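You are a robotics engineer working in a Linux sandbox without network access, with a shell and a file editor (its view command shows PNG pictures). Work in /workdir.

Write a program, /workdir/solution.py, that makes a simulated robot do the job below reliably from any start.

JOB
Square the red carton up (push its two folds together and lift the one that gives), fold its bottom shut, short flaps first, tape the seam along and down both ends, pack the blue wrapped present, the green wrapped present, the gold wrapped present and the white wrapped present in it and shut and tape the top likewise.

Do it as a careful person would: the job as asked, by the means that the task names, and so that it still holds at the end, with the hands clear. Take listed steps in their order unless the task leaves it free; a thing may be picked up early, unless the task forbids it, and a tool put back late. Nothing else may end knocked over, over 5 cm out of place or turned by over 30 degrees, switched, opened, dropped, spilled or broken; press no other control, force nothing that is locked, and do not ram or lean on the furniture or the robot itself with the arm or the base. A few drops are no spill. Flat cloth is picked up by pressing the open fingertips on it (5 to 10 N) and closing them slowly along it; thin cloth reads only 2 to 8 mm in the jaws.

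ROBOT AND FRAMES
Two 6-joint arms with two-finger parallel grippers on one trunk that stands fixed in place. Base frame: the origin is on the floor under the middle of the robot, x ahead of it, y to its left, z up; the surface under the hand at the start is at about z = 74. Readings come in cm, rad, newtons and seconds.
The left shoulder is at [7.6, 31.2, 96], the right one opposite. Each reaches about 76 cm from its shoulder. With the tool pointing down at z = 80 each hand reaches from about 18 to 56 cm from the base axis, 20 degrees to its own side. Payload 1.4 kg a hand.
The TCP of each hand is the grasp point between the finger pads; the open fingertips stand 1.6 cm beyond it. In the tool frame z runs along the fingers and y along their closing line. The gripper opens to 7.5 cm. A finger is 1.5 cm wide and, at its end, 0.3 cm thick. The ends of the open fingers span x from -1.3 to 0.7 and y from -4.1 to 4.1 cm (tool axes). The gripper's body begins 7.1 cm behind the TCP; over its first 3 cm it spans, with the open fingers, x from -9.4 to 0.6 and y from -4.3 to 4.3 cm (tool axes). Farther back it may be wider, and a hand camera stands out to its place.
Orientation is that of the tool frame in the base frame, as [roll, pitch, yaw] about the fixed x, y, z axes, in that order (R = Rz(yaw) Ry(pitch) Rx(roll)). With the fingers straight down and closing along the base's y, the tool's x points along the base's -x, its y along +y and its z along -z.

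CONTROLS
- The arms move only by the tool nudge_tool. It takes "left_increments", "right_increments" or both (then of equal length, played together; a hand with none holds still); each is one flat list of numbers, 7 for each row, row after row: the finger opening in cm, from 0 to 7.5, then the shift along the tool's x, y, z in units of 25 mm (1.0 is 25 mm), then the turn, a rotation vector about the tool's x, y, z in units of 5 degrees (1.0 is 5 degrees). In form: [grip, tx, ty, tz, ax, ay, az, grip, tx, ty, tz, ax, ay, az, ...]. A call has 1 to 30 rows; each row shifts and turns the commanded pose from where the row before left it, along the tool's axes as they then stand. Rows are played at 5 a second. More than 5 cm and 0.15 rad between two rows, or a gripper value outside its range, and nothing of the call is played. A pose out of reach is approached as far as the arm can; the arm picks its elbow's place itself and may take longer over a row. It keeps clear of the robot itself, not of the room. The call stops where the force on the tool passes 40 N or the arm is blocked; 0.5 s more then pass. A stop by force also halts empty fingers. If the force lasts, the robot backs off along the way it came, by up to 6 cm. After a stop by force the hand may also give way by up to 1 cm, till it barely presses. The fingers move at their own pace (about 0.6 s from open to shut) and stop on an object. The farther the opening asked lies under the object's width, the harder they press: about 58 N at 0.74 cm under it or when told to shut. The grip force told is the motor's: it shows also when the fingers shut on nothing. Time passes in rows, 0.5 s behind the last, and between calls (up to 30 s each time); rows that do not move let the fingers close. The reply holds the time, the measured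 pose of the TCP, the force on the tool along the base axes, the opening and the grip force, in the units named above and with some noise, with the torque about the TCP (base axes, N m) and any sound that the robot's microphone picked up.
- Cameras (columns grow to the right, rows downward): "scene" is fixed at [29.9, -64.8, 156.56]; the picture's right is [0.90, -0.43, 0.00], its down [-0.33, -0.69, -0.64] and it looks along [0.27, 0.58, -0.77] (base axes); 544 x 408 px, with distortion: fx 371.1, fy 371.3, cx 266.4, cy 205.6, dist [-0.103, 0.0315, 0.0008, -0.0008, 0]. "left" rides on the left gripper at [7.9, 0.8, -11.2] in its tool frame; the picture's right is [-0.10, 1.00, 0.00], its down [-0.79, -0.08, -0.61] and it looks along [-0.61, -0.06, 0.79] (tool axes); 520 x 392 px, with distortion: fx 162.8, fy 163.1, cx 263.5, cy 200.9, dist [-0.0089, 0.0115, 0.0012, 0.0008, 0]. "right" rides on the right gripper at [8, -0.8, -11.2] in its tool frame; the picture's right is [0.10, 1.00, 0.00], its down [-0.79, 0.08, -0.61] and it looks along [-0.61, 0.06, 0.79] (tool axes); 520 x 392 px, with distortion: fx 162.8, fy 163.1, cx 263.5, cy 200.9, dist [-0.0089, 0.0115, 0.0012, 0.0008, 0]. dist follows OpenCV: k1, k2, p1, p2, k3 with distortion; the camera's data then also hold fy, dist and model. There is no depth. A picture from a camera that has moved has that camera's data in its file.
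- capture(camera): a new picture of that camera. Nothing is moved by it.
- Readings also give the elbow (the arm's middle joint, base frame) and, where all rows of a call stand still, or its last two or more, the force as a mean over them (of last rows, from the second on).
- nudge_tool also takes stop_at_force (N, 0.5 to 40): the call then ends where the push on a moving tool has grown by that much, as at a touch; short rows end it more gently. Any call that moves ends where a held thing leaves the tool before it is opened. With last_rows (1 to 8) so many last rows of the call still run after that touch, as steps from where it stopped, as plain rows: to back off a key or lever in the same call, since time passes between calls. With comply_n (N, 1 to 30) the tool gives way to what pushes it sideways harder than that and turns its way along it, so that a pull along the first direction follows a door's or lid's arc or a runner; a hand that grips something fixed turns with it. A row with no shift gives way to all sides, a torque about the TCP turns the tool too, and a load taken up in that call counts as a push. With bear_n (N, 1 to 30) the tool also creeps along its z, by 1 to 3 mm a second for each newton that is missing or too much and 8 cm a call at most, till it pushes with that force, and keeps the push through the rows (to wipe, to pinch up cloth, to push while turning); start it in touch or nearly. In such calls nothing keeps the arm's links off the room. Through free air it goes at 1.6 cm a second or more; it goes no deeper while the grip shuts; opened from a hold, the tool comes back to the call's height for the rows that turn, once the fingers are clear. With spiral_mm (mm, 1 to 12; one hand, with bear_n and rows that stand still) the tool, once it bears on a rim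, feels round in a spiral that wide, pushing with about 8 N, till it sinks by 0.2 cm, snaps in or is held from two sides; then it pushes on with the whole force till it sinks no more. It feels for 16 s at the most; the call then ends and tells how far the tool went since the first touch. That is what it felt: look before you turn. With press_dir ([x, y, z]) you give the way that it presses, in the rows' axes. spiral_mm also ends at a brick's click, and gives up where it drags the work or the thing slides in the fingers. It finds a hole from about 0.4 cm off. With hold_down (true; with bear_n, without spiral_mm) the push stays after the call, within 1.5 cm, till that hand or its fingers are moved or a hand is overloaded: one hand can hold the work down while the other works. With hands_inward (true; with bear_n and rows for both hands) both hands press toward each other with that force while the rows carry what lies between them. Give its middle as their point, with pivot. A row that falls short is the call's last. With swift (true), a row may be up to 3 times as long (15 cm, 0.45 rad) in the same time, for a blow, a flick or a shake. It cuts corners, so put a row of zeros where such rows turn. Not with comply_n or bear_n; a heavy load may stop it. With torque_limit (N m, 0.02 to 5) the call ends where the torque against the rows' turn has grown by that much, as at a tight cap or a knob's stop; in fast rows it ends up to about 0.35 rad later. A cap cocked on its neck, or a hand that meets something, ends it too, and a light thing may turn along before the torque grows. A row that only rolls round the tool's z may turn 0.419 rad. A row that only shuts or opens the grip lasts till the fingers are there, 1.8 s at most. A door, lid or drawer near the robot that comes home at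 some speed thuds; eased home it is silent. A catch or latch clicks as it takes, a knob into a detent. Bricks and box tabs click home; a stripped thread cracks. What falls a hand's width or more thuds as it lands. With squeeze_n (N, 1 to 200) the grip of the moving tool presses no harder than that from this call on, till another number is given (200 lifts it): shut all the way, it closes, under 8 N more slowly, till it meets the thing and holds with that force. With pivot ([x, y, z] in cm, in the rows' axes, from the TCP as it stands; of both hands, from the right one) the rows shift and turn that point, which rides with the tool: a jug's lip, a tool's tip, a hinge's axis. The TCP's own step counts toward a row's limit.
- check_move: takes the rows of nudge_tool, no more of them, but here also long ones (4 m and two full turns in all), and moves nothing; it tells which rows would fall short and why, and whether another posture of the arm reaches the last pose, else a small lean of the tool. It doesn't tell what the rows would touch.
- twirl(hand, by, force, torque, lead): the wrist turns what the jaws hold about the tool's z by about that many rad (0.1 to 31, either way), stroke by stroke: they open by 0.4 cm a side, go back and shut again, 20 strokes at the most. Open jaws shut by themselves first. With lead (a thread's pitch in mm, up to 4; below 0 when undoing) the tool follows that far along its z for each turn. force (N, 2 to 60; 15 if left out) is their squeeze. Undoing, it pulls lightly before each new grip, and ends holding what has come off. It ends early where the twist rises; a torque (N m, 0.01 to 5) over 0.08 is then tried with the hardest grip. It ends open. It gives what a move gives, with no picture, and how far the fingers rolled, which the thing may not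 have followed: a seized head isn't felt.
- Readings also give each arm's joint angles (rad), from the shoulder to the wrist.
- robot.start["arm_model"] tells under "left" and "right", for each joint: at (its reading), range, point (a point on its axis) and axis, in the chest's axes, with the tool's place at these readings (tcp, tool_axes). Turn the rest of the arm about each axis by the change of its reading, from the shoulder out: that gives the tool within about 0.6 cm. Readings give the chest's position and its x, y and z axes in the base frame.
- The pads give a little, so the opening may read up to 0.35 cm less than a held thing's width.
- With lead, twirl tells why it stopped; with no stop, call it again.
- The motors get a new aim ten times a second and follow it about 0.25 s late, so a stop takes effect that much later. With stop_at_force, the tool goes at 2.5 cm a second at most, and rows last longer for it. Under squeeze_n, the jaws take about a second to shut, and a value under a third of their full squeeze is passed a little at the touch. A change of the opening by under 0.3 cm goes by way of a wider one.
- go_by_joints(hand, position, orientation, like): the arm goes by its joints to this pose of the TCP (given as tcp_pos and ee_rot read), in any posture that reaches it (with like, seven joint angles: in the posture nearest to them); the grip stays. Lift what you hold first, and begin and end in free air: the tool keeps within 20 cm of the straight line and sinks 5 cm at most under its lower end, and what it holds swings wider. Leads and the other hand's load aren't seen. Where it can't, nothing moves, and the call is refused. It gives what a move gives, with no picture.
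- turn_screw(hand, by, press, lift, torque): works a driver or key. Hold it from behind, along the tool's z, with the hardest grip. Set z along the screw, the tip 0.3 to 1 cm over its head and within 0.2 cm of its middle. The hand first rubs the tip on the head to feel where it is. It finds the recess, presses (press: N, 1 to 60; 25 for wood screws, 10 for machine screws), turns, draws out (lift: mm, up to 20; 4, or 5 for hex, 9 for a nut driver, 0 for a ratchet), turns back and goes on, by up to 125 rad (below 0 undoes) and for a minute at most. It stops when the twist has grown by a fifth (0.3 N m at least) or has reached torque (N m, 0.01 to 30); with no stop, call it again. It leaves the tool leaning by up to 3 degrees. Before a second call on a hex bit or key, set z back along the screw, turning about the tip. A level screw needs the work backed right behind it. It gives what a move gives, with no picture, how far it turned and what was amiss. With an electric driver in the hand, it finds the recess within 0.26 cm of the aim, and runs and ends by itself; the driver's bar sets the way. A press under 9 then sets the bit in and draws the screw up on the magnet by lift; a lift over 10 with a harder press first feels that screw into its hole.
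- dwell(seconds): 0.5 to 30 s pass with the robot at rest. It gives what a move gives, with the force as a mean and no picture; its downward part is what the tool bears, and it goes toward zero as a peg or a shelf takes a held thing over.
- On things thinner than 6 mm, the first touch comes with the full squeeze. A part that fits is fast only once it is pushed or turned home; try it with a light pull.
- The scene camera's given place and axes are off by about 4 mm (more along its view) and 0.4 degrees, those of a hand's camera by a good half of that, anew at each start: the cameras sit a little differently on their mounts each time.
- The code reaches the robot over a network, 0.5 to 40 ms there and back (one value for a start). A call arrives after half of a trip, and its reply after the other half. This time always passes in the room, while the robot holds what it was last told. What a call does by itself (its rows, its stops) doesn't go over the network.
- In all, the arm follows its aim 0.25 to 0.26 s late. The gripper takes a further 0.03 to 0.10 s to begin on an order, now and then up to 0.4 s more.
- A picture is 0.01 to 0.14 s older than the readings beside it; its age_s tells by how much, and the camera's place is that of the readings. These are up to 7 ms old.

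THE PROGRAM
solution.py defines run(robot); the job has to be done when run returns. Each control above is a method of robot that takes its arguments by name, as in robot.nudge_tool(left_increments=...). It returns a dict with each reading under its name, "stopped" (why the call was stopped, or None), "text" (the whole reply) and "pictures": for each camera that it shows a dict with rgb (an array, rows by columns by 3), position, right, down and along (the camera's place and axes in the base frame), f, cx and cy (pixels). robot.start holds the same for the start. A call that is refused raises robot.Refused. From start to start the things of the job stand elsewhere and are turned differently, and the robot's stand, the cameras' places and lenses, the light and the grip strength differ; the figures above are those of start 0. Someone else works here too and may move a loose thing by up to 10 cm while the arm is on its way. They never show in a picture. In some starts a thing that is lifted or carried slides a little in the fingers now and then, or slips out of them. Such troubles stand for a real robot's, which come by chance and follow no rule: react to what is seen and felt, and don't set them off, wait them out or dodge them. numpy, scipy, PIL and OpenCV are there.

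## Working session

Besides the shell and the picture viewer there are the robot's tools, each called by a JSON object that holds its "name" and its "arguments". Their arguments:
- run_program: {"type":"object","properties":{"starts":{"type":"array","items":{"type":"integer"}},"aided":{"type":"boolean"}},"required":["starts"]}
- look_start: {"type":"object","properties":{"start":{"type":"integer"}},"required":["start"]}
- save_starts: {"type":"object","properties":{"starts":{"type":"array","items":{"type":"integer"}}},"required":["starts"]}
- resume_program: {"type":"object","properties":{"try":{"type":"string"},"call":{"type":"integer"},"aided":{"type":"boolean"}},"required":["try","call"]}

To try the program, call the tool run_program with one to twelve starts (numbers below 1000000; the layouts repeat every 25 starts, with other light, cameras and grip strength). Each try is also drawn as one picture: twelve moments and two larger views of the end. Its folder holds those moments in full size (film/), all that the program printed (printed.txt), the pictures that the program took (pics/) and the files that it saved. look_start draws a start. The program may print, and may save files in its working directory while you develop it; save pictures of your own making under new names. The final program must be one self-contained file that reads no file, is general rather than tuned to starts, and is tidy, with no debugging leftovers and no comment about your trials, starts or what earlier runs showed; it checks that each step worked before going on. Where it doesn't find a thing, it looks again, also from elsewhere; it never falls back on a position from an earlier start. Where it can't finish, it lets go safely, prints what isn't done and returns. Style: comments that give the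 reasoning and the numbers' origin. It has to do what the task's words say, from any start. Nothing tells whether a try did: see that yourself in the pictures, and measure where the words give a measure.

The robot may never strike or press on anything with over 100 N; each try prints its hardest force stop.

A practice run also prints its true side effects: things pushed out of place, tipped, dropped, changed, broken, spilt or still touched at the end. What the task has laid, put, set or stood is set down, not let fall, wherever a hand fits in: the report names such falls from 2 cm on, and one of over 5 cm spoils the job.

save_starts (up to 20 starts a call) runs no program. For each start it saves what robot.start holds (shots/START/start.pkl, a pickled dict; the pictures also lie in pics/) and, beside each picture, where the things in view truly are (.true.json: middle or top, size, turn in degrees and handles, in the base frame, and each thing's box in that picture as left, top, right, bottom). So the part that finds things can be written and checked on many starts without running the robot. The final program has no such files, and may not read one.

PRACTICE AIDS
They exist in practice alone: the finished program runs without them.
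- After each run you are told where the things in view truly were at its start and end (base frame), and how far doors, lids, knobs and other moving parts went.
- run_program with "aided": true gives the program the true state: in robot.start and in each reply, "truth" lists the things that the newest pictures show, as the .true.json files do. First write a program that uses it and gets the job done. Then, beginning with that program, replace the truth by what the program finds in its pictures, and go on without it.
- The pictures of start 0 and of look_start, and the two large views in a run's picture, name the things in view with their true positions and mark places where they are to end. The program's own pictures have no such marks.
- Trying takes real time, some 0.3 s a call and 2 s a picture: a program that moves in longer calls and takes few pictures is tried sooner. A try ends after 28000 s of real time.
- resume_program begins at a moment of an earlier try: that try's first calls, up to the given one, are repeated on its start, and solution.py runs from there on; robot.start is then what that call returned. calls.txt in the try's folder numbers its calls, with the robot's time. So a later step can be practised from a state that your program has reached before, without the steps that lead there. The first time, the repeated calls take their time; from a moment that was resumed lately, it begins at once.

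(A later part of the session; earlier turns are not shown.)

```bash
cd /workdir; cat src/d_job.py
```

```text
# ---------------------------------------------------------------- what is known of the table

class Errors:
    """How far the cameras, and with them the hands, are off their readings: a Kalman filter over all looks.

    For each arm: the joints' zeros, their play, the camera's shift on its mount and the shift of the arm's base.
    For the fixed camera: its shift and turn, and what a single picture errs. Play and the like are new at each look.
    """
    HAND = np.r_[1, 1, 1, 2.5, 2.5, 2.5, .2, .2, .2, .5, .5, .5, [.25] * 3, [.3] * 3]
    DOUBT = np.r_[HAND, HAND, [.4] * 6, [.15] * 6]
    FIRST = dict(left=0, right=18, scene=36)

    def __init__(self):
        self.mean, self.covariance = np.zeros(len(self.DOUBT)), np.diag(self.DOUBT ** 2)

    def begin(self, view):
        """Sets a new picture's error as far as it is known."""
        first, own = self.FIRST[view.arm.name if view.arm else 'scene'], [np.eye(6)] * 2
        if view.arm:
            p, R, points, axes = forward(view.arm.side, inverse(view.arm.side, *view.arm.reading())[0])
            own = [np.vstack([np.radians(np.cross(axes, p - points)).T, axes.T])] * 2 + [np.eye(6, 3) @ R, np.eye(6, 3)]
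        view.depends = np.zeros((6, len(self.mean)))
        view.depends[:, first:first + sum(part.shape[1] for part in own)] = np.hstack(own)
        new = np.arange(6, 12) + first
        self.mean[new] = self.covariance[new] = self.covariance[:, new] = 0
        self.covariance[new, new] = self.DOUBT[new] ** 2
        view.error = view.depends @ self.mean

    def of(self, views):
        depends = np.vstack([view.depends for view in views])
        return depends @ self.mean, depends @ self.covariance @ depends.T

    def learn(self, views, errors, arms):
        """Takes on what a fit has found."""
        mean, covariance = self.of(views)
        gain = self.covariance @ np.vstack([view.depends for view in views]).T @ np.linalg.inv(covariance)
        self.mean = self.mean + gain @ (errors[0] - mean)
        self.covariance = self.covariance - gain @ (covariance - errors[1]) @ gain.T
        for view in views:
            view.error = view.depends @ self.mean
        for arm in arms:
            own = self.mean[self.FIRST[arm.name]:]
            arm.correct(np.radians(own[:6] + own[6:12]), own[15:18])


class Job(Bot):
    """The robot and what its pictures have shown of the things."""

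    def __init__(self, robot):
        super().__init__(robot)
        self.carton, self.errors = None, Errors()
        self.guesses = []                 # how else the carton may stand, since it was last seen
        self.places = {}                  # x, y and yaw of the presents, the gun and the leaflet
        self.sizes = {}                   # length, width and height of the presents as they lie
        self.tumbled = set()              # those that have fallen or been pushed, and may lie any way up
        self.gun_up = 1                   # see gun_marks
        self.dropped = None               # what has slipped from a hand and is not yet found, and where it did
        self.front = self.side = None     # x of the table's front edge and y of its left one
        self.work = None                  # x, y and yaw of the carton while it is folded, taped and packed
        self.wanted = None                # where the carton was last put, and has to stay
        self.begun = set()                # the presents that were lifted for packing
        self.strip = False                # whether a whole strip of tape was laid and is not yet looked at
        self.home = None                  # where the gun belongs

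    def spot(self, pose, height=0):
        return X * col(pose[0]) + Y * col(pose[1]) + Z * (self.table + height)

    def expect(self, carton):
        self.carton, self.things['carton'] = carton, [carton.bounds()]

    def cover(self, name, pose):
        """The boxes that cover a thing at this pose."""
        foot, axes = self.spot(pose), rot(Z, pose[2])
        if name == 'leaflet':
            lean, face = np.degrees(np.arctan2(LEAFLET[0] / 2, LEAFLET[2])), LEAFLET * [.5, 0, 1]
            return [Box(foot + axes @ (face / 2 + 3 * X), axes @ rot(Y, lean), [6 * cos(lean), LEAFLET[1], norm(face) + 2])]
        if name == 'gun':
            up = GUN_HALF * Z
            parts = [(X + up, 0, 2 * HANDLE), (ROLL + up, 0, [10, 10, 5.8]), (ROLL + up, 45, [10, 10, 5.8]),
                     (mix(ROLL, ROLLER, .7) + up, azimuth(ROLLER - ROLL), [10, 3, 5.8])]
            return [Box(foot + axes @ (middle * [1, self.gun_up, 1]), axes @ rot(Z, yaw * self.gun_up), size) for middle, yaw, size in parts]
        return [Box(foot + self.sizes[name][2] / 2 * Z, axes, self.sizes[name])]

    def note(self, name, pose):
        self.places[name], self.things[name] = np.array(pose), self.cover(name, pose)

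    def supposing(self, rating, **things):
        """A rating as it would be with other boxes for these things."""
        now, self.things = self.things, {**self.things, **things}
        score = rating()
        self.things = now
        return score

    def view(self, arm=None):
        """A picture from a hand's camera, or else the fixed one, without the parts that the robot hides."""
        name = arm.name if arm else 'scene'
        reply = self.robot.capture(camera=name)
        self.state = {**self.state, **reply}
        view = View(reply['pictures'][name], arm.reading()[0] if arm else None)
        if arm:
            p, R = arm.reading()
            half = arm.gap() / 2
            for s in (1, -1):
                finger = [(x, s * (half + y), z) for z, xs, ys in ((1.6, (-1.3, .7), (0, .35)), (-7.1, (-9.4, .7), (0, 2.9)))
                          for x in xs for y in ys]
                view.hide(p + finger @ R.T, 3)
            view.hide(p + grid((-9.4, .8), (-4.8, 4.8), (-7, -10.3)) @ R.T, 3)
            view.hide(p + np.vstack([grid((-4.4, -.3), (-4, 4), (-9, -15.5))]) @ R.T, 3)
            view.cover(p + arm.held[:, :3] @ R.T, arm.held[:, 3] + 1.2)
            view.arm = arm
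        self.errors.begin(view)
        for other in (self.left, self.right):
            centres, radii = other.balls(inverse(other.side, *other.pose())[0], other.gap())
            if other is not arm:
                view.cover(centres, radii + 1.5)
        return view

    def hide_things(self, view, ignore=()):
        for name in self.places:
            if name != 'leaflet' and name not in ignore:
                for box in self.things.get(name, ()):
                    view.hide(box.corners(), 4)

    def match(self, views, guesses, doubt):
        """Fits the carton to pictures, from each guess and then from farther off, as it may have been moved."""
        # From close by, a board's brown cut edge parts the red by up to 12 pixels.
        borders = [view.border(view.carton_mask(6 if view.arm else 0)) for view in views]
        best = (-1,)
        for stray in (0, 0, 3, 3, 6, 6, 6, 9, 9, 9, 9, 9):
            for guess in guesses:
                start = guess.numbers + stray * np.r_[self.random.normal(0, [.7, .7, 2]), np.zeros(9)]
                numbers, share, errors = fit(lambda n: carton_solid(n, guess.stance, self.table), start, doubt,
                                             views, borders, self.errors.of(views), reach=14 if best[0] < 0 else 30)
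                if share > best[0]:
                    best, likeliest = (share, Carton(numbers, guess.stance, self.table), errors), guess
                if share > .72:
                    return best
            if best[0] > .6:
                guesses = [likeliest]
            doubt = np.maximum(doubt, np.r_[5, 5, 15, np.zeros(9)])
        return best

    def look(self, *arms, shift=2., rack=3., flaps=0., least=.5):
        """Finds the carton anew, and with it how far these hands are from their readings. Returns the views."""
        views = [self.view(arm) for arm in (None, *arms)]
        for view in views:
            self.hide_things(view)
        ajar = (self.carton.upper > 0) & (self.carton.upper < 90)
        doubt = np.r_[shift, shift, 3 * shift, rack, np.maximum(8 * ajar, flaps), np.zeros(4)]
        share, carton, errors = self.match(views, [self.carton, *self.guesses], doubt)
        if share < least:
            raise Trouble('the carton is not as expected')
        self.expect(carton)
        self.guesses = []
        self.errors.learn(views, errors, (self.left, self.right))
        return views

    def in_way(self, arm, goal):
        """Whether the other arm is where this one would be at a goal."""
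        other = self.other(arm)
        poses = {arm: [goal[:2]], other: [(other.aimed(), other.R)]}
        return self.apart(poses[self.left], poses[self.right], OPEN) < 3

    def overlook(self, *arms):
        """Takes these hands, or both, out of the way, to where their cameras see the whole table."""
        places = {self.right: ([32, -38, 106], aim(8, 64)), self.left: ([32, 14, 106], aim(-18, 64))}
        goals = {arm: (np.array(places[arm][0], float), places[arm][1], 0) for arm in arms or sorted(places, key=lambda arm: -arm.p[2])}
        for arm in sorted(goals, key=lambda arm: self.in_way(arm, goals[arm])):
            self.travel(arm, *goals[arm])

    def park(self, arm):
        """Takes a hand to its own side, so that the other has the whole table."""
        self.travel(arm, np.array([27., arm.side * 42, 104]), aim(20 * arm.side, 64), 0)

    def take_up(self, goals):
        """Takes both hands to their goals (point, axes, opening). If the second is in the first one's way, it makes room."""
        first, second = goals
        try:
            if self.in_way(first, goals[first]):
                raise Trouble('the hands are too close')
            self.travel(first, *goals[first], least=3)
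        except Trouble:
            self.park(second)
            self.travel(first, *goals[first])
        self.travel(second, *goals[second])

    def hover(self, arm, x):
        """Takes the fingertips to x, pointing down as steeply as the arm can, for a look at what lies below."""
        dips = grid(range(66, 25, -5))
        heading = .7 * arm.bearing(x)
        dip = self.choose(arm, dips, lambda dip: [(x, aim(heading, dip))], 0, cost=-dips[:, 0] / 40)[0]
        self.travel(arm, x, aim(heading, dip), 0)

    def grasp(self, arm, name, width, **options):
        arm.move(grip=0, **options)
        note(self, 'took', name, 'gap %.2f' % arm.gap(), f1(self.places[name]), gun_truth(self) if name == 'gun' else present_truth(self, name))
        if abs(arm.gap() - width) > .6:
            raise Trouble('the hand missed the %s' % called(name))
        arm.taken = name, arm.aimed(), arm.R
        del self.things[name]

    def release(self, arm, gap):
        """Opens the hand once what it holds bears on the ground."""
        arm.carry()
        arm.move(force=-1.5 * Z, step=.3)
        arm.taken = None
        arm.move(grip=gap, squeeze_n=200)

    def set_down(self, arm, pose, x, R):
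        """Sets what the hand holds on the table at this pose; x and R are the hand's for it."""
        name = arm.taken[0]
        self.travel(arm, x + 5 * Z, R)
        self.move({arm: [(x + 1.5 * Z, R), (x + .4 * Z, R)]}, 1)
        self.release(arm, min(OPEN, arm.gap() + 4))
        self.note(name, pose)
        arm.shift(6.5 * Z, step=1.5)

    def displaced(self):
        """Whether the carton is farther from where it was put than the arms' reach allows for."""
        off = O if self.wanted is None else self.carton.numbers[:3] - self.wanted
        return norm(off[:2]) > 4.5 or abs(wrap(off[2], 180)) > 15

    def until_still(self, name='carton'):
        """Repeats an approach that ends with a look, till the thing lies where the hand was aimed. Someone may move it."""
        for _ in range(4):
            before = self.carton.numbers[:3] if name == 'carton' else self.places[name]
            yield
            if name == 'carton' and self.displaced():
                raise Trouble('the carton is not where it was put')
            change = (self.carton.numbers[:3] if name == 'carton' else self.places[name]) - before
            if norm(change[:2]) < 2.5 and abs(wrap(change[2], 180)) < 10:
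                return
        raise Trouble('the %s does not lie still' % called(name))

    def find(self, name, views, near=None):
        """Looks for a present or the gun, all over the table or near a place. Tells whether it was found."""
        gun = name == 'gun'
        yaws = np.arange(-180, 180, 9) if gun else np.arange(0, 180, 20)
        if near is None:
            poses = grid(np.arange(self.front + 2, 76, 1 + gun), np.arange(-80, -10, 2) if gun else np.arange(-30, 42), yaws)
        else:
            poses = grid(np.arange(-13, 14) + near[0], np.arange(-13, 14) + near[1], yaws[abs(wrap(yaws - near[2])) < 60] if gun else yaws)
        # Gold on blue looks much like blue on gold, but two presents cannot share a place.
        for other in set(PRESENTS) & set(self.things) - {name}:
            poses = poses[norm(poses[:, :2] - self.places[other][:2]) > 4]
        for view in views:
            for box in self.things['carton'] + self.things['leaflet']:
                view.hide(box.corners())
        found = []
        for view, stance in itertools.product(views, ((1, -1) if gun else LYING)[:None if name in self.tumbled else 1]):
            pose, score = locate([view], gun_marks(stance) if gun else present_marks(name, stance), poses, self.table)
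            log('   find', name, f1(pose), '%.2f' % score)
            # Of the pictures that show it, one from close by tells its place best.
            if score > (.6 if gun else .4):
                found.append((score - norm(view.place - self.spot(pose)) / 60, pose, stance))
        if not found:
            return False
        _, pose, stance = max(found, key=lambda one: one[0])
        if gun:
            self.gun_up = stance
        else:
            self.sizes[name] = abs(stance @ PRESENTS[name][0])
        self.note(name, pose)
        return True

    def search(self, name, arm, last):
        """Looks for a present or the gun from several places about where it last was. Tells whether it was found."""
        for x, y in ((last[0] - 8, last[1]), (34, last[1] + 12), (34, last[1] - 12), (48, last[1] / 2)):
            with contextlib.suppress(Trouble):
                self.hover(arm, np.array([np.clip(x, 30, 50), y, self.table + 28]))
            if self.find(name, [self.view(arm), self.view()]):
                return True
        return False

    def spy(self, name, arm):
        """Finds a present or the gun anew, from where the hand is, or else from other places."""
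        if not self.find(name, [self.view(arm)], self.places[name]) and not self.search(name, arm, self.places[name]):
            raise Trouble('the %s is not to be found' % called(name))


def flat_carton(job, views):
    """Finds the flat carton. Its slits, 16 cm from one fold and 22 from the other, tell which way round it lies."""
    guesses = []
    for view in views[1:]:
        red = view.on_level(np.argwhere(view.carton_mask())[:, ::-1], job.table + 1)
        if len(red) > 500:
            middle, (a, b), yaw = cv2.minAreaRect(red[:, :2].astype(np.float32))
            guesses.append(Carton([*middle, wrap(yaw + 90 * (b > a) + 90, 180) - 90, 2] + [0] * 8, ON_LONG_WALL, job.table))
    doubt = np.r_[5, 5, 20, np.zeros(9)]
    share, carton, errors = job.match(views, guesses, doubt) if guesses else (0, None, None)
    if share < .6:
        raise Trouble('the flat carton is not to be seen')

    def slit(along):
        spots = grid(along + np.arange(-1.4, 1.5, .2), np.r_[-12:-5.5:.5, 6:12.5:.5], [0]) @ rot(Z, carton.yaw).T
        depth = 0
        for view, error in zip(views, errors[0].reshape(-1, 6)):
            pixels = view.project(job.spot(carton.numbers, 1.2) + spots, error)
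            light = view.read(view.light * view.open, pixels).reshape(15, -1)
            depth += ((1 - light.min(0) / (np.median(light, 0) + 1)) * light.all(0)).sum()
        return depth

    if slit(LONG - SHORT) > slit(SHORT - LONG):
        _, carton, errors = job.match(views, [carton.changed(carton.numbers[:3] + [0, 0, 180])], doubt)
    job.expect(carton)
    job.errors.learn(views, errors, (job.left, job.right))


def survey(job):
    """Finds the carton, the presents, the gun, the leaflet and the table's edges."""
    left, right = job.left, job.right
    job.things = {'unseen': [Box([50, -20, job.table], np.eye(3), [60, 140, 24])]}
    job.overlook()
    views = [job.view(arm) for arm in (None, left, right)]
    flat_carton(job, views)
    job.note('leaflet', locate(views, leaflet_marks(), grid(range(50, 96), range(-54, 10, 3), range(-36, 37, 3)), job.table)[0])
    for view in views:
        view.hide(job.carton.bounds().corners(), 3)
    x, y = job.carton.centre[:2]
    job.front = x - 6 - table_edge(views[1:], grid([x - 6], np.arange(-30, 36) + y, [job.table]), -X)
    # Closer looks, and from other places as long as something is missing.
    missing, seen = ['gun', *PRESENTS], {left: [views[1]], right: [views[2]]}
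    for x, aside in ((41, 0), (50, 12), (30, 10), (48, -6), (40, 20), (30, -8)):
        for arm, y, names in ((right, -50 - aside / 2, ['gun']), (left, 4 + aside, list(PRESENTS))):
            if set(names) & set(missing):
                job.hover(arm, np.array([x, y, job.table + 26]))
                seen[arm].append(job.look(arm, shift=.2, rack=0)[1])
                missing = [name for name in missing if name not in names or not job.find(name, seen[arm])]
    if missing:
        raise Trouble('not found: ' + ', '.join(missing))
    del job.things['unseen']
    for view in seen[left]:
        job.hide_things(view)
    side = max(job.places[name][1] for name in PRESENTS)
    job.side = side = side + table_edge(seen[left], grid(np.arange(4, 48) + job.front, [side], [job.table]), Y)
    # Some 10 cm beside the table stands a sideboard, 8 cm higher and with tall things on it; to the right is a wall.
    job.things['room'] = [Box([job.front + 50, side + 29, job.table], np.eye(3), [60, 40, 18]),
                          Box([75, side + 37, job.table], np.eye(3), [50, 40, 64]),
                          Box([50, side - 125, job.table], np.eye(3), [140, 40, 200])]
    # Here both arms reach all round the carton, and the gun gets behind it, with room to spare.
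    job.work, job.home = np.array([max(41.5, job.front + 10), np.clip(side - 32, -16, -13), -35]), job.places['gun']
```

```bash
cd /workdir; cat src/e_square.py
```

```text
# ---------------------------------------------------------------- squaring up
FOLD = LONG + SHORT                       # from the middle of the flat carton to a fold
FLAT = np.array([FOLD + .2, WALLS[0] + FLAP])
SPRING = 42                               # the tube springs back by this much, once it was held bent for 10 s


def footprint_room(job, poses, half, ignore=()):
    """How far a rectangle on the table, at each of these poses, keeps from the things."""
    rim = np.vstack([grid(np.linspace(-1, 1, 13), (-1, 1), [0]), grid((-1, 1), np.linspace(-1, 1, 9), [0])]) * [*half, 0]
    turns, middles = rot(Z, poses[:, 2]), job.spot(poses.T, 2)[:, None]
    room = np.full(len(poses), 20.)
    for box in job.boxes(('carton', *ignore)):
        inside = abs((box.centre - middles) @ turns)[:, 0, :2] - half
        room = np.minimum(room, np.minimum(box.distance(middles + rim @ np.swapaxes(turns, 1, 2)).min(1), inside.max(1) + 20 * (inside.max(1) > 0)))
    return room


def at_fold(job, arm, pose, along, lean, angles):
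    """A hand's fingertips at its fold, as the right fold rises about the crease 16 cm from it.

    The fingers slope by 40 degrees: upright ones would load the wrist too much at the 13 N that start the creases.
    """
    e, t = az(pose[2]), az(pose[2] + 90)
    R = frame(arm.side * e * np.tan(np.radians(40)) - Z + t * col(lean), -t)
    middle = job.spot(pose, BOARD) + t * col(along)
    if arm is job.left:
        return [(middle - (FOLD + .25 + 1.2) * e, R)]
    return [(middle + (LONG - SHORT) * e + (2 * SHORT + .5 + 1.2 * (a == 0)) * (e * cos(a) + Z * sin(a)), R) for a in angles]


FOLD_HOLDS = grid((-3.5, -2, 0, 2, 3.5), (.15, .35))
FOLD_COST = .03 * abs(FOLD_HOLDS[:, 0] + 1) + .5 * FOLD_HOLDS[:, 1]


def squaring_score(job, poses):
    """How well the flat carton could be squared at each of these poses."""
    score = np.minimum(footprint_room(job, poses, FLAT) + .6, (poses[:, 0] - 9 - job.front) / 2)
    alive = score > 0
    for arm in (job.left, job.right):
        ways = at_fold(job, arm, poses[alive].T[..., None], *FOLD_HOLDS.T, (0, 60, 130))
        rating = job.rate(arm, [(x + Z * .6, R) for x, R in ways], .4, ('carton', 'arm'), .6)
        score[alive] = np.minimum(score[alive], (rating - FOLD_COST + FOLD_COST.min()).max(1))
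    # The squared tube is then clamped from both sides, which suits the arms best straight ahead of them.
    tube = job.spot(poses.T) - SHORT * az(poses[:, 2])
    return score - (np.maximum(abs(tube[:, :2] - [42, -10]) - [5, 6], 0) / 10).sum(1) - np.maximum(abs(wrap(poses[:, 2] + 92)) - 12, 0) / 25


def drag_way(job):
    """Poses by which the flat carton gets to a good place for squaring, clear of the things."""
    now = job.carton.numbers[:3]
    axes = [np.arange(-12, 13) * 1.5, np.arange(-16, 17) * 1.5, wrap(-90 - now[2]) // 12 * 6 + np.arange(-20, 21) * 6]
    poses, shape = now + grid(*axes), [len(axis) for axis in axes]
    room = np.minimum(footprint_room(job, poses, FLAT), poses[:, 0] - 6 - job.front)
    toll = (1 + 4 * np.maximum(2 - room, 0) ** 2).reshape(shape)
    cost = np.where((poses == now).all(1), 0, np.inf).reshape(shape)
    steps = generate_binary_structure(3, 3)
    for _ in range(60):
        for around, length in ((generate_binary_structure(3, 1), 1), (generate_binary_structure(3, 2), 1.4), (steps, 1.7)):
            cost = np.minimum(cost, minimum_filter(cost, footprint=around, mode='nearest') + length * toll)
    good = np.nonzero((room > 0) & (abs(wrap(poses[:, 2] + 90)) < 32))[0]
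    merit = squaring_score(job, poses[good]) - .006 * cost.ravel()[good]
    way = [np.array(np.unravel_index(good[merit.argmax()], shape))]
    while cost[tuple(way[0])] > 0:
        moves = grid(*[(-1, 0, 1)] * 3).astype(int)
        near = np.clip(way[0] + moves, 0, np.array(shape) - 1)
        way.insert(0, near[np.argmin(cost[tuple(near.T)] + np.where(moves.any(1), .99 * norm(moves), 1e9) * toll[tuple(way[0])])])
    return poses[np.ravel_multi_index(np.array(way).T, shape)]


def drag(job, way):
    """Drags the flat carton under two fingertips. Only steep ones grip it better than the table does."""
    spots = grid(np.linspace(-16, 16, 9), (-10, -5, 0, 5, 10))
    options = np.array([(*spot, heading, dip) for spot in spots for heading in (-30, 0, 30) for dip in (62, 70, 80)])

    def track(arm, u, v, heading, dip):
        points = [job.spot(pose, 1.1) + az(pose[2]) * col(u) + az(pose[2] + 90) * col(v) for pose in way]
        return [(x, aim(arm.bearing(x) + heading, dip)) for x in points]

    merits = []
    for arm in (job.left, job.right):
        poses = track(arm, *options.T)
        rating = job.rate(arm, [(x + Z, R) for x, R in poses[::3] + poses[-1:]], 0, ('carton', 'arm'), 1)
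        merits.append((np.minimum(rating, .5) + options[:, 3] / 60 - abs(options[:, 2]) / 600).reshape(len(spots), -1))
    # The farther apart, the better they turn it; the left one has to stay left of the other, and the middle between.
    ends = [np.array([x for x, _ in track(job.left, *spots.T, 0, 90)])[k] for k in (0, -1)]
    apart = np.minimum(*[norm(x[:, None] - x) * ((x[:, None] - x)[..., 1] > 8) for x in ends])
    pairs = np.minimum(merits[0].max(1)[:, None], merits[1].max(1)) + np.minimum(apart, 28) / 25 - norm(spots[:, None] + spots) / 60
    for best in np.argsort(-pairs.ravel()):
        tracks = {arm: track(arm, *options.reshape(len(spots), -1, 4)[k, merit[k].argmax()])
                  for arm, merit, k in zip((job.left, job.right), merits, np.unravel_index(best, pairs.shape))}
        if job.apart(*tracks.values(), 0) > 4:
            break
    job.take_up({arm: (poses[0][0] + 4 * Z, poses[0][1], 0) for arm, poses in tracks.items()})
    job.move({arm: [Aim(*poses[0], force=-Z), Aim(force=-3.5 * Z)] for arm, poses in tracks.items()}, 1)
    # The soft arms would trail by over 1 cm, so they lead with the table's friction.
    job.move({arm: [Aim(x, R, force=1.5 * (x - before) / max(norm(x - before), .7) - 3.5 * Z)
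                    for (before, _), (x, R) in zip(poses, poses[1:])] for arm, poses in tracks.items()}, .8)
    job.move({arm: [Aim(arm.point()), Aim(arm.point() + 12 * Z, aim(arm.bearing(arm.p), 52))] for arm in tracks}, 2)
    job.expect(job.carton.changed(way[-1]))
    job.look(job.left, job.right, shift=4, rack=0)


def lay_out(job):
    """Drags the flat carton to where both hands get at its folds, unless it lies well."""
    for _ in range(8):
        now = squaring_score(job, job.carton.numbers[None, :3])[0]
        if now > .6:
            return
        way = drag_way(job)
        if squaring_score(job, way[-1:])[0] < now + .25:
            return
        drag(job, way[:9])


def racked(carton):
    """The lying tube as it may be after a mishap: from flat to bent past square, with its lower wall in place."""
    return [carton.changed(carton.numbers[:3] + SHORT * (cos(rack) - cos(carton.rack)) * az(carton.yaw), rack) for rack in (2, 30, 60, 90, 115)]


def raise_fold(job):
    """Pushes the folds together and lifts the right one, till the tube stands square."""
    left, right = job.left, job.right
    holds, gaps = {}, {left: 0, right: .75}          # the right fold nests in the slot between the fingertips
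    for _ in job.until_still():
        lay_out(job)
        for arm in gaps:
            holds[arm] = job.choose(arm, FOLD_HOLDS, lambda *hold: [(x + .6 * Z, R) for x, R in at_fold(
                job, arm, job.carton.numbers, *hold, (0, 60, 130))], .4, ('carton', 'arm'), FOLD_COST, .6)
        job.take_up({arm: (x + 8 * Z, R, gaps[arm]) for arm in gaps for x, R in at_fold(job, arm, job.carton.numbers, *holds[arm], [0])})
        job.look(left, right, shift=.5, rack=0)
    e, job.guesses = az(job.carton.yaw), racked(job.carton)
    starts = {arm: at_fold(job, arm, job.carton.numbers, *holds[arm], [0])[0] for arm in gaps}
    job.move({arm: [Aim(x + 1.5 * Z, R)] for arm, (x, R) in starts.items()}, 1.5)
    job.move({arm: [Aim(x, force=-2 * Z)] for arm, (x, R) in starts.items()}, .6)
    job.move({arm: [Aim(arm.point() + 1.2 * arm.side * e, force=arm.side * e - Z)] for arm in gaps}, .2)

    def push(force, x, step=1.):
        if not job.move({left: [Aim(force=force * e - 3 * Z)], right: [Aim(x, force=-force * e)]}, step):
            raise Trouble('the folds do not give')

    job.move({left: [Aim(force=7 * e - 3 * Z)], right: [Aim(force=-7 * e - Z)]}, .5)
    fold = right.point()
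    hinge = fold - (2 * SHORT + .4) * e
    for force in range(7, 23, 3):
        push(force, fold + 2.5 * Z, .5)
        if (fold - right.point()) @ e > 2.2:
            raise Trouble('the fingers slipped off the fold')
        if (right.point() - fold)[2] > 1.9:
            break

    def arc(angle, out=0.):
        return hinge + (2 * SHORT + out) * (e * cos(angle) + Z * sin(angle))

    def lift(angle, force):
        push(force, arc(angle, .3))
        note(job, 'lift', angle, force, f1(left.pushing()), f1(right.pushing()), '%.1f' % (span - norm(right.point() - left.point())))
        if norm(right.point() - hinge) < 2 * SHORT - 2.5:
            raise Trouble('the fingers slipped off the fold')

    span = norm(right.point() - left.point())
    lift(20, 11)
    lift(30, 10)
    # Until the creases give, the carton only tilts as a whole. Opened to 42 degrees, its folds are 2.4 cm closer.
    for force in range(7, 20, 3):
        lift(42, force)
        if norm(right.point() - left.point()) < span - 1.3:
            break
    else:
        push(7, fold)
        raise Trouble('the creases do not give')
    lift(56, 4)
    lift(70, 3)
    # The jaws now straddle the rising corner and press it down, which pins the tube while the left hand leaves.
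    inward = right.R[:, 2]
    right.move(arc(75) + inward, grip=3, force=3 * inward, step=.4)
    right.move(arc(88) + inward, force=-2 * e - 5 * Z, step=1)
    # The left fingertips lie in the fold's notch, and would lift the tube unless they back out level.
    left.move(left.point() - 1.8 * e + .4 * Z, step=.6)
    job.move({left: [Aim(left.aimed() - 2 * e + 6 * Z), Aim(left.aimed() - 8 * e + 16 * Z)]}, 2)
    job.expect(job.carton.changed([*(hinge - LONG * e)[:2], job.carton.yaw], 90))


def corner(job, angle, depth):
    """Fingertips astride the lying tube's upper right corner, with its right wall at this angle to the table."""
    carton, e = job.carton, az(job.carton.yaw)
    hinge = carton.centre + (LONG - SHORT * cos(carton.rack)) * e - SHORT * sin(carton.rack) * Z
    R = frame(-e * np.tan(np.radians(40)) - Z + .15 * az(carton.yaw + 90), -az(carton.yaw + 90))
    return hinge + 2 * SHORT * (e * cos(angle) + Z * sin(angle)) + depth * R[:, 2], R


def bend(job, last):
    """Bends the tube to this angle, holds it so, and lets go."""
    arm = job.right
    for _ in range(3):
        carton, e = job.carton, az(job.carton.yaw)
        sense = np.sign(last - carton.rack)
        # A push along the wall pins the tube to the table; should it slide all the same, the picture tells.
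        job.move({arm: [Aim(*corner(job, angle, 1), force=2.5 * sense * (Z * cos(angle) - e * sin(angle)) - 7 * (e * cos(angle) + Z * sin(angle)))
                        for angle in np.linspace(carton.rack, last, 5)[1:]]}, 1)
        job.expect(carton.changed(carton.numbers[:3] + SHORT * (cos(last) - cos(carton.rack)) * e, last))
        job.guesses = racked(job.carton)
        job.look(job.left, rack=6)
        if sense * (last - job.carton.rack) < 4:
            break
    job.wait(10)
    carton = job.carton
    rest = carton.rack - sense * SPRING
    job.move({arm: [corner(job, angle, depth) for angle, depth in (
        (mix(carton.rack, rest, .35), .5), (mix(carton.rack, rest, .7), .5), (rest, .5), (rest - 8 * sense, -1), (rest - 12 * sense, -4), (rest - 12 * sense, -9))]}, 1)
    job.expect(carton.changed(carton.numbers[:3] + SHORT * (cos(rest) - cos(carton.rack)) * e, rest))


def square(job):
    """Opens the flat carton to a tube, and bends that past square so that it springs back to square."""
    arm = job.right
    if job.carton.rack < 20:
        raise_fold(job)
    elif abs(job.carton.rack - 90) < 6:
        return
    else:
        for _ in job.until_still():
            job.travel(arm, *corner(job, job.carton.rack, -6), 3)
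            job.look(arm, shift=.7)
        arm.move(*corner(job, job.carton.rack, -1), step=1)
        arm.move(*corner(job, job.carton.rack, 1), force=-4 * Z, step=.5)
    bend(job, 90 + SPRING if job.carton.rack <= 90 else 90 - SPRING + 8)
    job.overlook()
    job.guesses = racked(job.carton)
    job.look(job.left, arm, rack=15)
    if abs(job.carton.rack - 90) > 9:
        raise Trouble('the carton did not stay square')


# ---------------------------------------------------------------- turning and swivelling

def turn_over(job, axis, stance, goal, raised=0):
    """Clamps the carton between the open fingertips of both hands and turns it about one of its own axes to this stance."""
    hands, gap, force = (job.left, job.right), 6, 8
    angle = rotvec(stance @ job.carton.stance.T) @ axis
    half = (LONG if axis is X else SHORT) + BOARD

    def stage(t):
        """The carton on its way. It is lifted by just 2 cm, so that it could not fall far."""
        u = np.clip((t - .12) / .76, 0, 1)
        now = job.carton.numbers[:3]
        return job.carton.changed(mix(now, goal, u), stance=rot(axis, angle * u) @ job.carton.stance), u, min(2, 17 * t, 17 - 17 * t)

    def clamp(arm, t, bearing, first, last, face, back=0):
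        carton, u, lift = stage(t)
        leftwards = rot(Z, carton.yaw) @ axis
        leftwards = leftwards * np.sign(leftwards[1])
        # The fingers lean off the clamp's axis in a direction that turns with the carton.
        swing = bearing + angle * u * (rot(Z, carton.yaw) @ axis @ leftwards)
        lean, slope = rot(leftwards, swing) @ np.cross(leftwards, Z), mix(first, last, u)
        z = -arm.side * leftwards * col(cos(slope)) + lean * col(sin(slope))
        middle = carton.centre + lift * Z + rot(rot(Z, carton.yaw) @ axis, angle * (u - 1)) @ Z * raised
        return middle + arm.side * leftwards * (half + .3 + back), frame(z, lean * col(face)), -arm.side * leftwards

    job.wanted = None
    ways, options = {}, grid(range(-90, 200, 10), range(6, 37, 6), range(6, 37, 6), (1, -1))
    for _ in job.until_still():
        for arm in hands:
            ways[arm] = job.choose(arm, options, lambda *way: [clamp(arm, t, *way, back) for t, back in (
                (0, 4), (0, 2), (0, 0), (.12, 0), (.3, 0), (.5, 0), (.7, 0), (.88, 0), (1, 0), (1, 4))], gap, ('carton', 'arm'), (options[:, 1:3] > 30).sum(1) / 5, 1.5)
        job.take_up({arm: (*clamp(arm, 0, *ways[arm], 4)[:2], gap) for arm in hands})
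        job.look(*hands, shift=.7)

    def go(stages, step):
        aims = {arm: [] for arm in hands}
        for arm in hands:
            for t, back, push in stages:
                x, R, inward = clamp(arm, t, *ways[arm], back)
                aims[arm].append(Aim(x - .3 * Z * (t == 1), R, gap, push * inward))
        if not job.move(aims, step):
            raise Trouble('the hands were stopped while turning the carton')

    job.guesses = [job.carton, stage(1)[0]]
    go([(0, 2, 0)], 1.5)
    go([(0, 0, 0), (0, 0, 2), (0, 0, force)], .5)
    go([(t, 0, force) for t in np.linspace(.12, .88, 11)], 1.3)
    go([(1, 0, force), (1, 0, 0), (1, 1.5, 0), (1, 4, 0)], .7)
    job.expect(stage(1)[0])
    job.look(*hands)
    if not np.allclose(job.carton.stance, stance):
        raise Trouble('the carton did not turn')
    job.wanted = goal


def swivel(job, goal, *senses):
    """Pinches a standing long flap and slides the carton to the goal, in the given sense or the one that suits the arm."""
    arm = job.right

    def turn(sense):
        # Half a turn brings the carton back to the same place. A little the wrong way is better than nearly that.
        return sense * (((goal[2] - job.carton.yaw) * sense + 20) % 180 - 20)

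    def pinch(t, along, lean, face, side, sense, above=0):
        start = job.carton.numbers[:3]
        yaw = start[2] + t * turn(sense)
        z = -Z * col(cos(lean)) - az(yaw) * col(sin(lean))
        point = job.spot(mix(start, goal, t), job.carton.rim[2] - job.table + FLAP - 2.2 + above)
        return point + az(yaw) * col(along) + (SHORT + BOARD / 2) * az(yaw + 90 * side), frame(z, np.cross(az(yaw + 90 * face), z))

    options = grid((-6, -3, 0, 3, 6), range(-60, 61, 10), (1, -1), (1, -1), senses or (1, -1))
    job.wanted = None
    job.overlook(job.left)
    for _ in job.until_still():
        hold = job.choose(arm, options, lambda *hold: [pinch(t, *hold, above) for t, above in (
            (0, 6), (0, 0), (.25, 0), (.5, 0), (.75, 0), (1, 0), (1, 6))], 5, ('carton',), abs(options) @ [.02, .002, 0, 0, 0] + abs(turn(options[:, 4])) / 900)
        job.travel(arm, *pinch(0, *hold, 6), 5)
        job.look(job.left, arm, shift=.7)
    arm.move(*pinch(0, *hold, 3))
    arm.move(*pinch(0, *hold), step=1)
    arm.move(grip=0)
    job.guesses = [job.carton]
    job.move({arm: [pinch(t, *hold) for t in np.linspace(.1, 1, 10)]}, 1.5)
    arm.move(grip=4)
    arm.move(*pinch(1, *hold, 7), step=1.5)
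    job.expect(job.carton.changed(goal))
    job.look(job.left, arm)
    job.wanted = goal
```

```bash
cd /workdir; cat src/g_tape.py
```

```text
# ---------------------------------------------------------------- taping
GUN_BALLS = np.array([(-4, 0, 0, 2), (0, 0, 0, 2), (4, 0, 0, 2), (*ROLL, 5.7), (19, -1.5, 0, 2), (*ROLLER, 1.25)])
GUN_WEIGHT = 4.4
# A hold is the side of the camera (1 towards the roller) and the lean of the fingers. The gun can be fetched only with
# the camera towards the handle's end. Held so, its way along the seam is longer than the arm's, so it is regripped.
TAPING = 1, 15


def on_handle(job, pose, face, lean, above=0):
    """The right hand on the gun's handle, close to the roll, where the gun's weight twists it least."""
    ahead = az(pose[2])
    R = frame(ahead * col(sin(lean)) - Z * col(cos(lean)), col(face) * ahead)
    return job.spot(pose, GUN_HALF - .3 + above) + 4.5 * ahead + R @ TIP, R


def gun_in_hand(job, hold):
    """The middle of the handle and the gun's axes, in tool axes."""
    x, R = on_handle(job, O, *hold)
    return (job.spot(O, GUN_HALF) - x) @ R + TIP, R.T


def fetching(job, *poses):
    """The rating of the best hold for taking the gun from, or to, these poses, and that hold."""
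    holds = np.vstack([grid([-1], range(15, 46, 5)), TAPING])
    score = job.rate(job.right, [on_handle(job, pose, *holds.T, above) for pose in poses for above in (0, 6)], 6, ('gun', 'arm'), .5)
    best = np.argmax(score - holds @ [.2, .01])
    return score[best], holds[best]


def grip_gun(job, hold, back=0, **options):
    """Shuts the jaws on the handle, by so much nearer to its end than usual."""
    arm, tilts = job.right, grid(range(-30, 31, 5))

    def at(above, tilt=0):
        pose = job.places['gun']
        return on_handle(job, pose - back * az(pose[2]), hold[0], hold[1] + tilt, above)

    for _ in job.until_still('gun'):
        job.travel(arm, *at(12, *job.choose(arm, tilts, lambda tilt: [at(12, tilt)], 6, cost=abs(tilts[:, 0]) / 100)), 6)
        job.spy('gun', arm)
    job.travel(arm, *at(6), 6)
    for above in (3.5, 0):
        arm.move(*at(above), step=1)
    job.grasp(arm, 'gun', 2 * HANDLE[1], **options)


def lift_gun(job, hold):
    middle, axes = gun_in_hand(job, hold)
    job.right.carry(np.c_[middle + GUN_BALLS[:, :3] @ axes.T, GUN_BALLS[:, 3]], (GUN_WEIGHT, middle + axes @ (10 * X)))
    job.right.shift(5 * Z, step=1)


def draw_gun(job):
    """Takes a gun that lies too far off by its handle's end, and slides it closer."""
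    arm, pose = job.right, job.places['gun']
    grip_gun(job, fetching(job, pose - 8 * az(pose[2]))[1], 8)
    by = -7 * az(arm.bearing(arm.p))
    arm.shift(by, force=.3 * by, step=.8)
    job.release(arm, 6)
    job.note('gun', job.places['gun'] + by)
    arm.shift(7 * Z, step=1.5)


def hub_in_hand(job):
    """The roll's blue hub in the hand's picture. The camera is 8 cm from it, so any sliding in the fingers shows."""
    (p, R), (middle, axes), view = job.right.reading(), gun_in_hand(job, TAPING), job.view(job.right)
    rim = middle + (ROLL + GUN_HALF * Z + 4.6 * az(np.arange(0, 360, 20))) @ axes.T
    face = cv2.convexHull(view.project(p + rim @ R.T, np.zeros(6)).astype(np.int32))
    return (cv2.fillConvexPoly(np.zeros(view.open.shape, np.uint8), face, 1) > 0) & (view.blue > view.red + .2)


def lay_gun(job, pose, hold):
    job.set_down(job.right, pose, *on_handle(job, pose, *hold))


def gun_stand(job, ways):
    """A free place on the table for the gun, where the right hand can take up all of ways(pose)."""
    poses = grid(np.arange(job.front + 3, 58, 2), np.arange(-72, -24, 2), range(-180, 180, 10))
    balls = job.spot(poses.T, GUN_HALF)[:, None] + GUN_BALLS[:, :3] @ np.swapaxes(rot(Z, poses[:, 2]), 1, 2)
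    room = [balls[..., 0] - job.front, balls[..., 1] - job.side + 97, norm(balls[..., :2] - job.work[:2]) - 20]
    room = (np.min(room + [box.distance(balls) for box in job.boxes(('gun',))], 0) - GUN_BALLS[:, 3]).min(1)
    poses, room = poses[room > 0], room[room > 0]
    return job.choose(job.right, poses, lambda *pose: ways(pose), 6, ('gun', 'arm'), np.maximum(1 - room / 5, 0) + norm(poses - job.home) / 400, .5)


def turn_gun(job):
    """Lays the gun across the arm's way, where it can be held from either side."""
    for _ in range(2):
        if fetching(job, job.places['gun'])[0] < .3:
            draw_gun(job)
    holds = fetching(job, job.places['gun'])[1], fetching(job, job.home)[1], TAPING
    stand = gun_stand(job, lambda pose: [on_handle(job, pose, *hold, above) for hold in holds for above in (0, 8)])
    grip_gun(job, holds[0])
    lift_gun(job, holds[0])
    lay_gun(job, stand, holds[0])


def flip_gun(job):
    """Turns a gun that lies plate up end over end. Held lightly by the handle's middle, it swings between the fingertips."""
    arm, fallen, radius = job.right, job.places['gun'], ROLLER[0] + GUN_BALLS[-1, 3]
    # At this squeeze the pads let it swing to this angle. Over the top it is turned with a firm grip.
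    light, top = 11, 72

    def raised(pose, face, lean, angle, slide=0, above=0):
        """The gun rises about its roller, which slides towards the hand by this share of the way."""
        x, R = on_handle(job, pose, face, mix(lean, 18 - 60 * face, angle / 45), above + radius * sin(angle))
        return x + az(pose[2]) * col(radius * (1 - cos(angle)) * (1 - slide) - 4.5), R

    options, steps = grid((1, -1), (-15, 0, 15, 30, 45), (0, .5, 1)), ((0, 0), (25, 0), (50, 0), (top, 0), (top, 5))
    face, lean, slide = job.choose(arm, options, lambda face, lean, slide: [
        raised(fallen, face, lean, angle, slide, above) for angle, above in steps], 6, ('gun', 'arm'), options[:, 2] / 10, 1)
    hold = (-1, 30) if face > 0 else (1, -10)
    stand = gun_stand(job, lambda pose: [raised(pose, *hold, angle, .5, above) for angle, above in steps] + [on_handle(job, pose, *TAPING, 8)])
    grip_gun(job, (face, lean), 4.5, squeeze_n=light)
    job.move({arm: [raised(job.places['gun'], face, lean, angle, slide) for angle in np.linspace(0, top, 8)[1:]]}, 1)
    arm.shift(5 * Z, step=1)
    note(job, 'hangs', gun_truth(job))
    down = (az(fallen[2]) * cos(top) - Z * sin(top)) @ arm.R
    arm.carry([(*(depth * down), size) for depth, size in ((4, 2), (ROLL[0], 8), (ROLLER[0] - 2, 4))], (GUN_WEIGHT, 10 * down))
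    arm.move(squeeze_n=200)
    job.travel(arm, *raised(stand, *hold, top, .5, 5))
    note(job, 'over', gun_truth(job))
    arm.carry()
    arm.move(*raised(stand, *hold, top, .5, -1), step=1)
    note(job, 'touch', gun_truth(job))
    for angles in ((64, 56), (48, 40, 30), (20, 10, 3, 0)):
        job.move({arm: [raised(stand, *hold, angle, .5) for angle in angles]}, 1, squeeze_n=light)
        note(job, 'down', gun_truth(job), arm.gap())
    job.release(arm, 6)
    job.gun_up = 1
    job.note('gun', stand)
    arm.shift(7 * Z, step=1.5)
    job.spy('gun', arm)


class Roller:
    """The gun's roller on its way over the carton, from the far wall to the near one."""

    def __init__(self, job):
        self.job, self.arm, self.aside = job, job.right, 0
        middle, self.axes = gun_in_hand(job, TAPING)
        self.arm.at = middle + self.axes @ ROLLER

    def pose(self, along, above, slope):
        """The gun stands in the seam's plane, with its handle rising towards the robot by this slope."""
        carton = self.job.carton
        return carton.at(along, self.aside, above), rot(Z, carton.yaw) @ rot(Y, slope) @ rot(X, 90) @ self.axes.T

    def go(self, along, above, slope, ahead=0, down=0, step=.6):
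        """Returns where the roller has got to, along the seam and above the rim."""
        carton = self.job.carton
        if not self.arm.move(*self.pose(along, above, slope), force=ahead * az(carton.yaw) - down * Z, step=step):
            raise Trouble('the gun was stopped')
        got = (self.arm.point() - carton.rim) @ rot(Z, carton.yaw)
        self.aside = np.clip(self.aside - .6 * got[1], -1.5, 1.5)
        log(self.job.robot.n, 'aim %.1f %.1f g%.0f' % (along, above, slope), 'at', f1(got), 'F', f1(self.arm.pushing() @ rot(Z, carton.yaw)), roller_truth(self.job))
        return got[0], got[2]


def flatten(job):
    """Presses the roof flat with one fingertip on each flap, and holds the carton so."""
    arm = job.left

    def press(heading, dip, above, gap=None, force=0):
        """The push leans forwards, or the roller would tip the carton towards the robot."""
        z, down = aim(job.carton.yaw + heading, dip)[..., 2], az(job.carton.yaw) * (force > 12) / 8 - Z
        return Aim(job.carton.at(-7.5, 0, above), frame(z, np.cross(az(job.carton.yaw + 90 + .7 * heading), z)), gap, force * down)

    options = grid(range(-40, 1, 10), range(52, 71, 2))
    for _ in job.until_still():
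        heading, dip = job.choose(arm, options, lambda heading, dip: [press(heading, dip - 6, 9), press(heading, dip, .4, force=16)],
                                  OPEN, ('carton', 'arm'), abs(options[:, 0] + 25) / 100 + options[:, 1] / 30)
        job.travel(arm, *press(heading, dip - 6, 9)[:2], OPEN)
        job.look(arm, shift=.7)
    ridge = 4.3 / np.tan(np.radians(min(job.carton.upper[[LEFT, RIGHT]])))
    for step in (press(heading, dip - 6, ridge + 2), press(heading, dip - 4, ridge, force=1), press(heading, dip - 2, .6 * ridge, force=6),
                 press(heading, dip, .6, 5, 12), press(heading, dip, .4, force=16)):
        if not job.move({arm: [step]}, 1):
            raise Trouble('the left hand was stopped on the roof')
        note(job, 'flatten', f1((arm.point() - job.carton.rim) @ rot(Z, job.carton.yaw)), f1(arm.pushing()))
    if (arm.point() - job.carton.rim)[2] > 1.5:
        raise Trouble('the flaps do not go down')
    roof = job.carton.upper
    job.expect(job.carton.changed(upper=[90] * 4))
    job.look(arm, shift=.7)
    job.guesses = [job.carton.changed(upper=roof)]


def hold_aside(job):
    """Moves the left hand from the seam to the carton's left side, out of the gun's way."""
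    arm, carton = job.left, job.carton
    ahead = az(carton.yaw)

    def press(along, heading, dip, above, force=O):
        return Aim(carton.at(along, 6.3, above), aim(carton.yaw + heading, dip), 0, force)

    arm.move(force=O, step=1)
    job.move({arm: [Aim(arm.aimed() + 4 * Z), Aim(arm.aimed() + 5 * Z + 6 * az(carton.yaw + 90), grip=0)]}, 1.5)
    job.things['lane'] = [Box(carton.at(-10, 0, 18), rot(Z, carton.yaw), [52, 2 * GUN_HALF, 32])]
    options = grid((-5, -2, 1), range(-80, -29, 10), range(46, 67, 4))
    way = job.choose(arm, options, lambda *way: [press(*way, 4), press(*way, .4, -14 * Z - 2.5 * ahead)], 0, ('carton', 'arm'), room=1)
    del job.things['lane']
    job.travel(arm, *press(*way, 4)[:2], 0)
    if not job.move({arm: [press(*way, .5, -Z), press(*way, .4, -14 * Z)]}, 1):
        raise Trouble('the left hand was stopped on the carton')


def run_tape(job, hub):
    """Lays one strip up the far wall, along the seam and down the near wall. Tells whether it is in one piece.

    The tape sticks where the roller bears 4 N or more, and it snaps where the roller skips over 4 cm.
    """
    roller, radius = Roller(job), GUN_BALLS[-1, 3]
    wall = LONG + BOARD + radius
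    # At this slope the gun's neck clears the carton's edge, and the right wrist the left one.
    steep = 74
    job.travel(job.right, *roller.pose(wall + 3, 9, steep))
    now = hub_in_hand(job)
    note(job, 'hub %.2f' % ((hub & now).sum() / (hub | now).sum()), hub.sum(), roller_truth(job))
    if (hub & now).sum() < .7 * (hub | now).sum():
        raise Trouble('the gun has slid in the fingers')
    flatten(job)
    roller.go(wall + 2.2, 2, steep, step=1.5)
    roller.go(wall + 2.2, -5, steep, step=1)
    job.heard = ''
    s, z = roller.go(wall, -5, steep, -1.5)
    for above, push in ((-5, 3.5), (-5, 5.5), (-3.8, 5.5), (-2.6, 5.5)):
        s, z = roller.go(s, above, steep, -push)
    if 'rip' not in job.heard:
        raise Trouble('the tape does not stick to the far wall')
    job.heard = ''
    # Round the edges it goes lightly, or the soft arm would jump.
    for above, push in ((-1.4, 5.5), (-.4, 5.5), (-.5, 2.5)):
        s, z = roller.go(s, above, steep, -push)
    far = s
    for above in np.arange(0, 3.5, .4):
        s, z = roller.go(far, above, steep, -2)
        if s < far - radius:
            break
    # Pressed down right at the edge, the roller would slip back off it.
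    s, top = roller.go(far - 2.2, 1.4, steep, 0, 1)
    for along in (far - 2.1, 9, 7.5, 6, 3.5, 1, -1.5, -4, -6.5, -8.5, far - 22):
        if along == 3.5:                  # the tape now holds the flaps down
            hold_aside(job)
        s, top = roller.go(along, top, np.clip(60 + 1.8 * along + 4 * (along > 4), 42, steep), -.7, 6, .6 if abs(along) > 4 else 1)
        if top < -.2 or abs(s - along) > 2:
            raise Trouble('the roller does not run along the top')
    for along in np.arange(along - .3, -15, -.5):
        s, z = roller.go(along, top, 42, 0, 2.5)
        if z < top - 1.2:
            break
    else:
        raise Trouble('the roller did not find the near edge')
    rim = top - radius
    s, z = roller.go(-wall, rim - 1, 42, 2, .5)
    job.left.move(force=-14 * Z - 2.5 * az(job.carton.yaw), step=1)
    for depth, push in ((1.1, 4), (1.1, 5.5), (2, 5.5), (2.9, 5.5), (3.8, 5.5)):
        roller.go(s, rim - depth, 42, push, 1)
    whole = 'snap' not in job.heard
    # It goes on to just short of the wall's middle. Tipped on there, the gun brings its blade down on the tape.
    roller.go(s, rim - 4.6, 42, 5.5, 1)
    job.heard = ''
    for slope in range(46, 71, 4):
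        roller.go(s, rim - 4.6, slope, 3)
        if 'snap' in job.heard:
            break
    roller.go(s - 3, rim - 4.2, slope, step=1)
    roller.go(s - 4, 5, slope, step=2)
    job.right.at = TIP
    job.left.move(force=O, step=1)
    job.left.shift(6 * Z + 8 * az(job.carton.yaw + 90), step=2)
    return whole


def check_tape(job):
    """Looks at the seam and at the near wall. The tape is brown, so much less red than the carton."""
    job.overlook()
    views = job.look(job.left, job.right)
    if min(job.carton.upper) < 80:
        raise Trouble('the tape does not hold the flaps')
    for spots, facing, where in ((job.carton.at(np.arange(-10, 11), 0, BOARD), Z, 'along the seam'),
                                 (job.carton.at(-LONG - BOARD, 0, -np.arange(1, 3.1, .5)), -az(job.carton.yaw), 'down the end')):
        seen, brown = 0, 0
        for view in views:
            pixels = view.project(spots)
            shown = view.read(view.open, pixels) & (unit(view.place - spots) @ facing > .25)
            seen, brown = seen + shown.sum(), brown + (shown & (view.read(view.red, pixels) < .8)).sum()
        log('   tape', where, brown, seen)
        if brown < .75 * seen:
            raise Trouble('the tape does not run ' + where)


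def tape(job):
    if not job.strip:
        if job.rate(job.right, [on_handle(job, job.places['gun'][:, None], *TAPING, above) for above in (0, 8)], 6, ('gun', 'arm'), .5)[0] < .5:
            turn_gun(job)
        grip_gun(job, TAPING)
        hub = hub_in_hand(job)
        lift_gun(job, TAPING)
        job.strip = run_tape(job, hub)
        lay_gun(job, job.places['gun'], TAPING)
    if not job.strip:
        raise Trouble('the tape broke')
    job.strip = False
    check_tape(job)


def return_gun(job):
    """Lays the gun back, or up to 3 cm short of its place if that is at the very end of the arm's reach."""
    for short in (0, 1.5, 3):
        goal = job.home - short * az(job.right.bearing(job.home))
        if fetching(job, goal)[0] > .3:
            break
    if fetching(job, job.places['gun'], goal)[0] < min(fetching(job, goal)[0] - .05, .3):
        turn_gun(job)
    hold = fetching(job, job.places['gun'], goal)[1]
    grip_gun(job, hold)
    lift_gun(job, hold)
    lay_gun(job, goal, hold)
```

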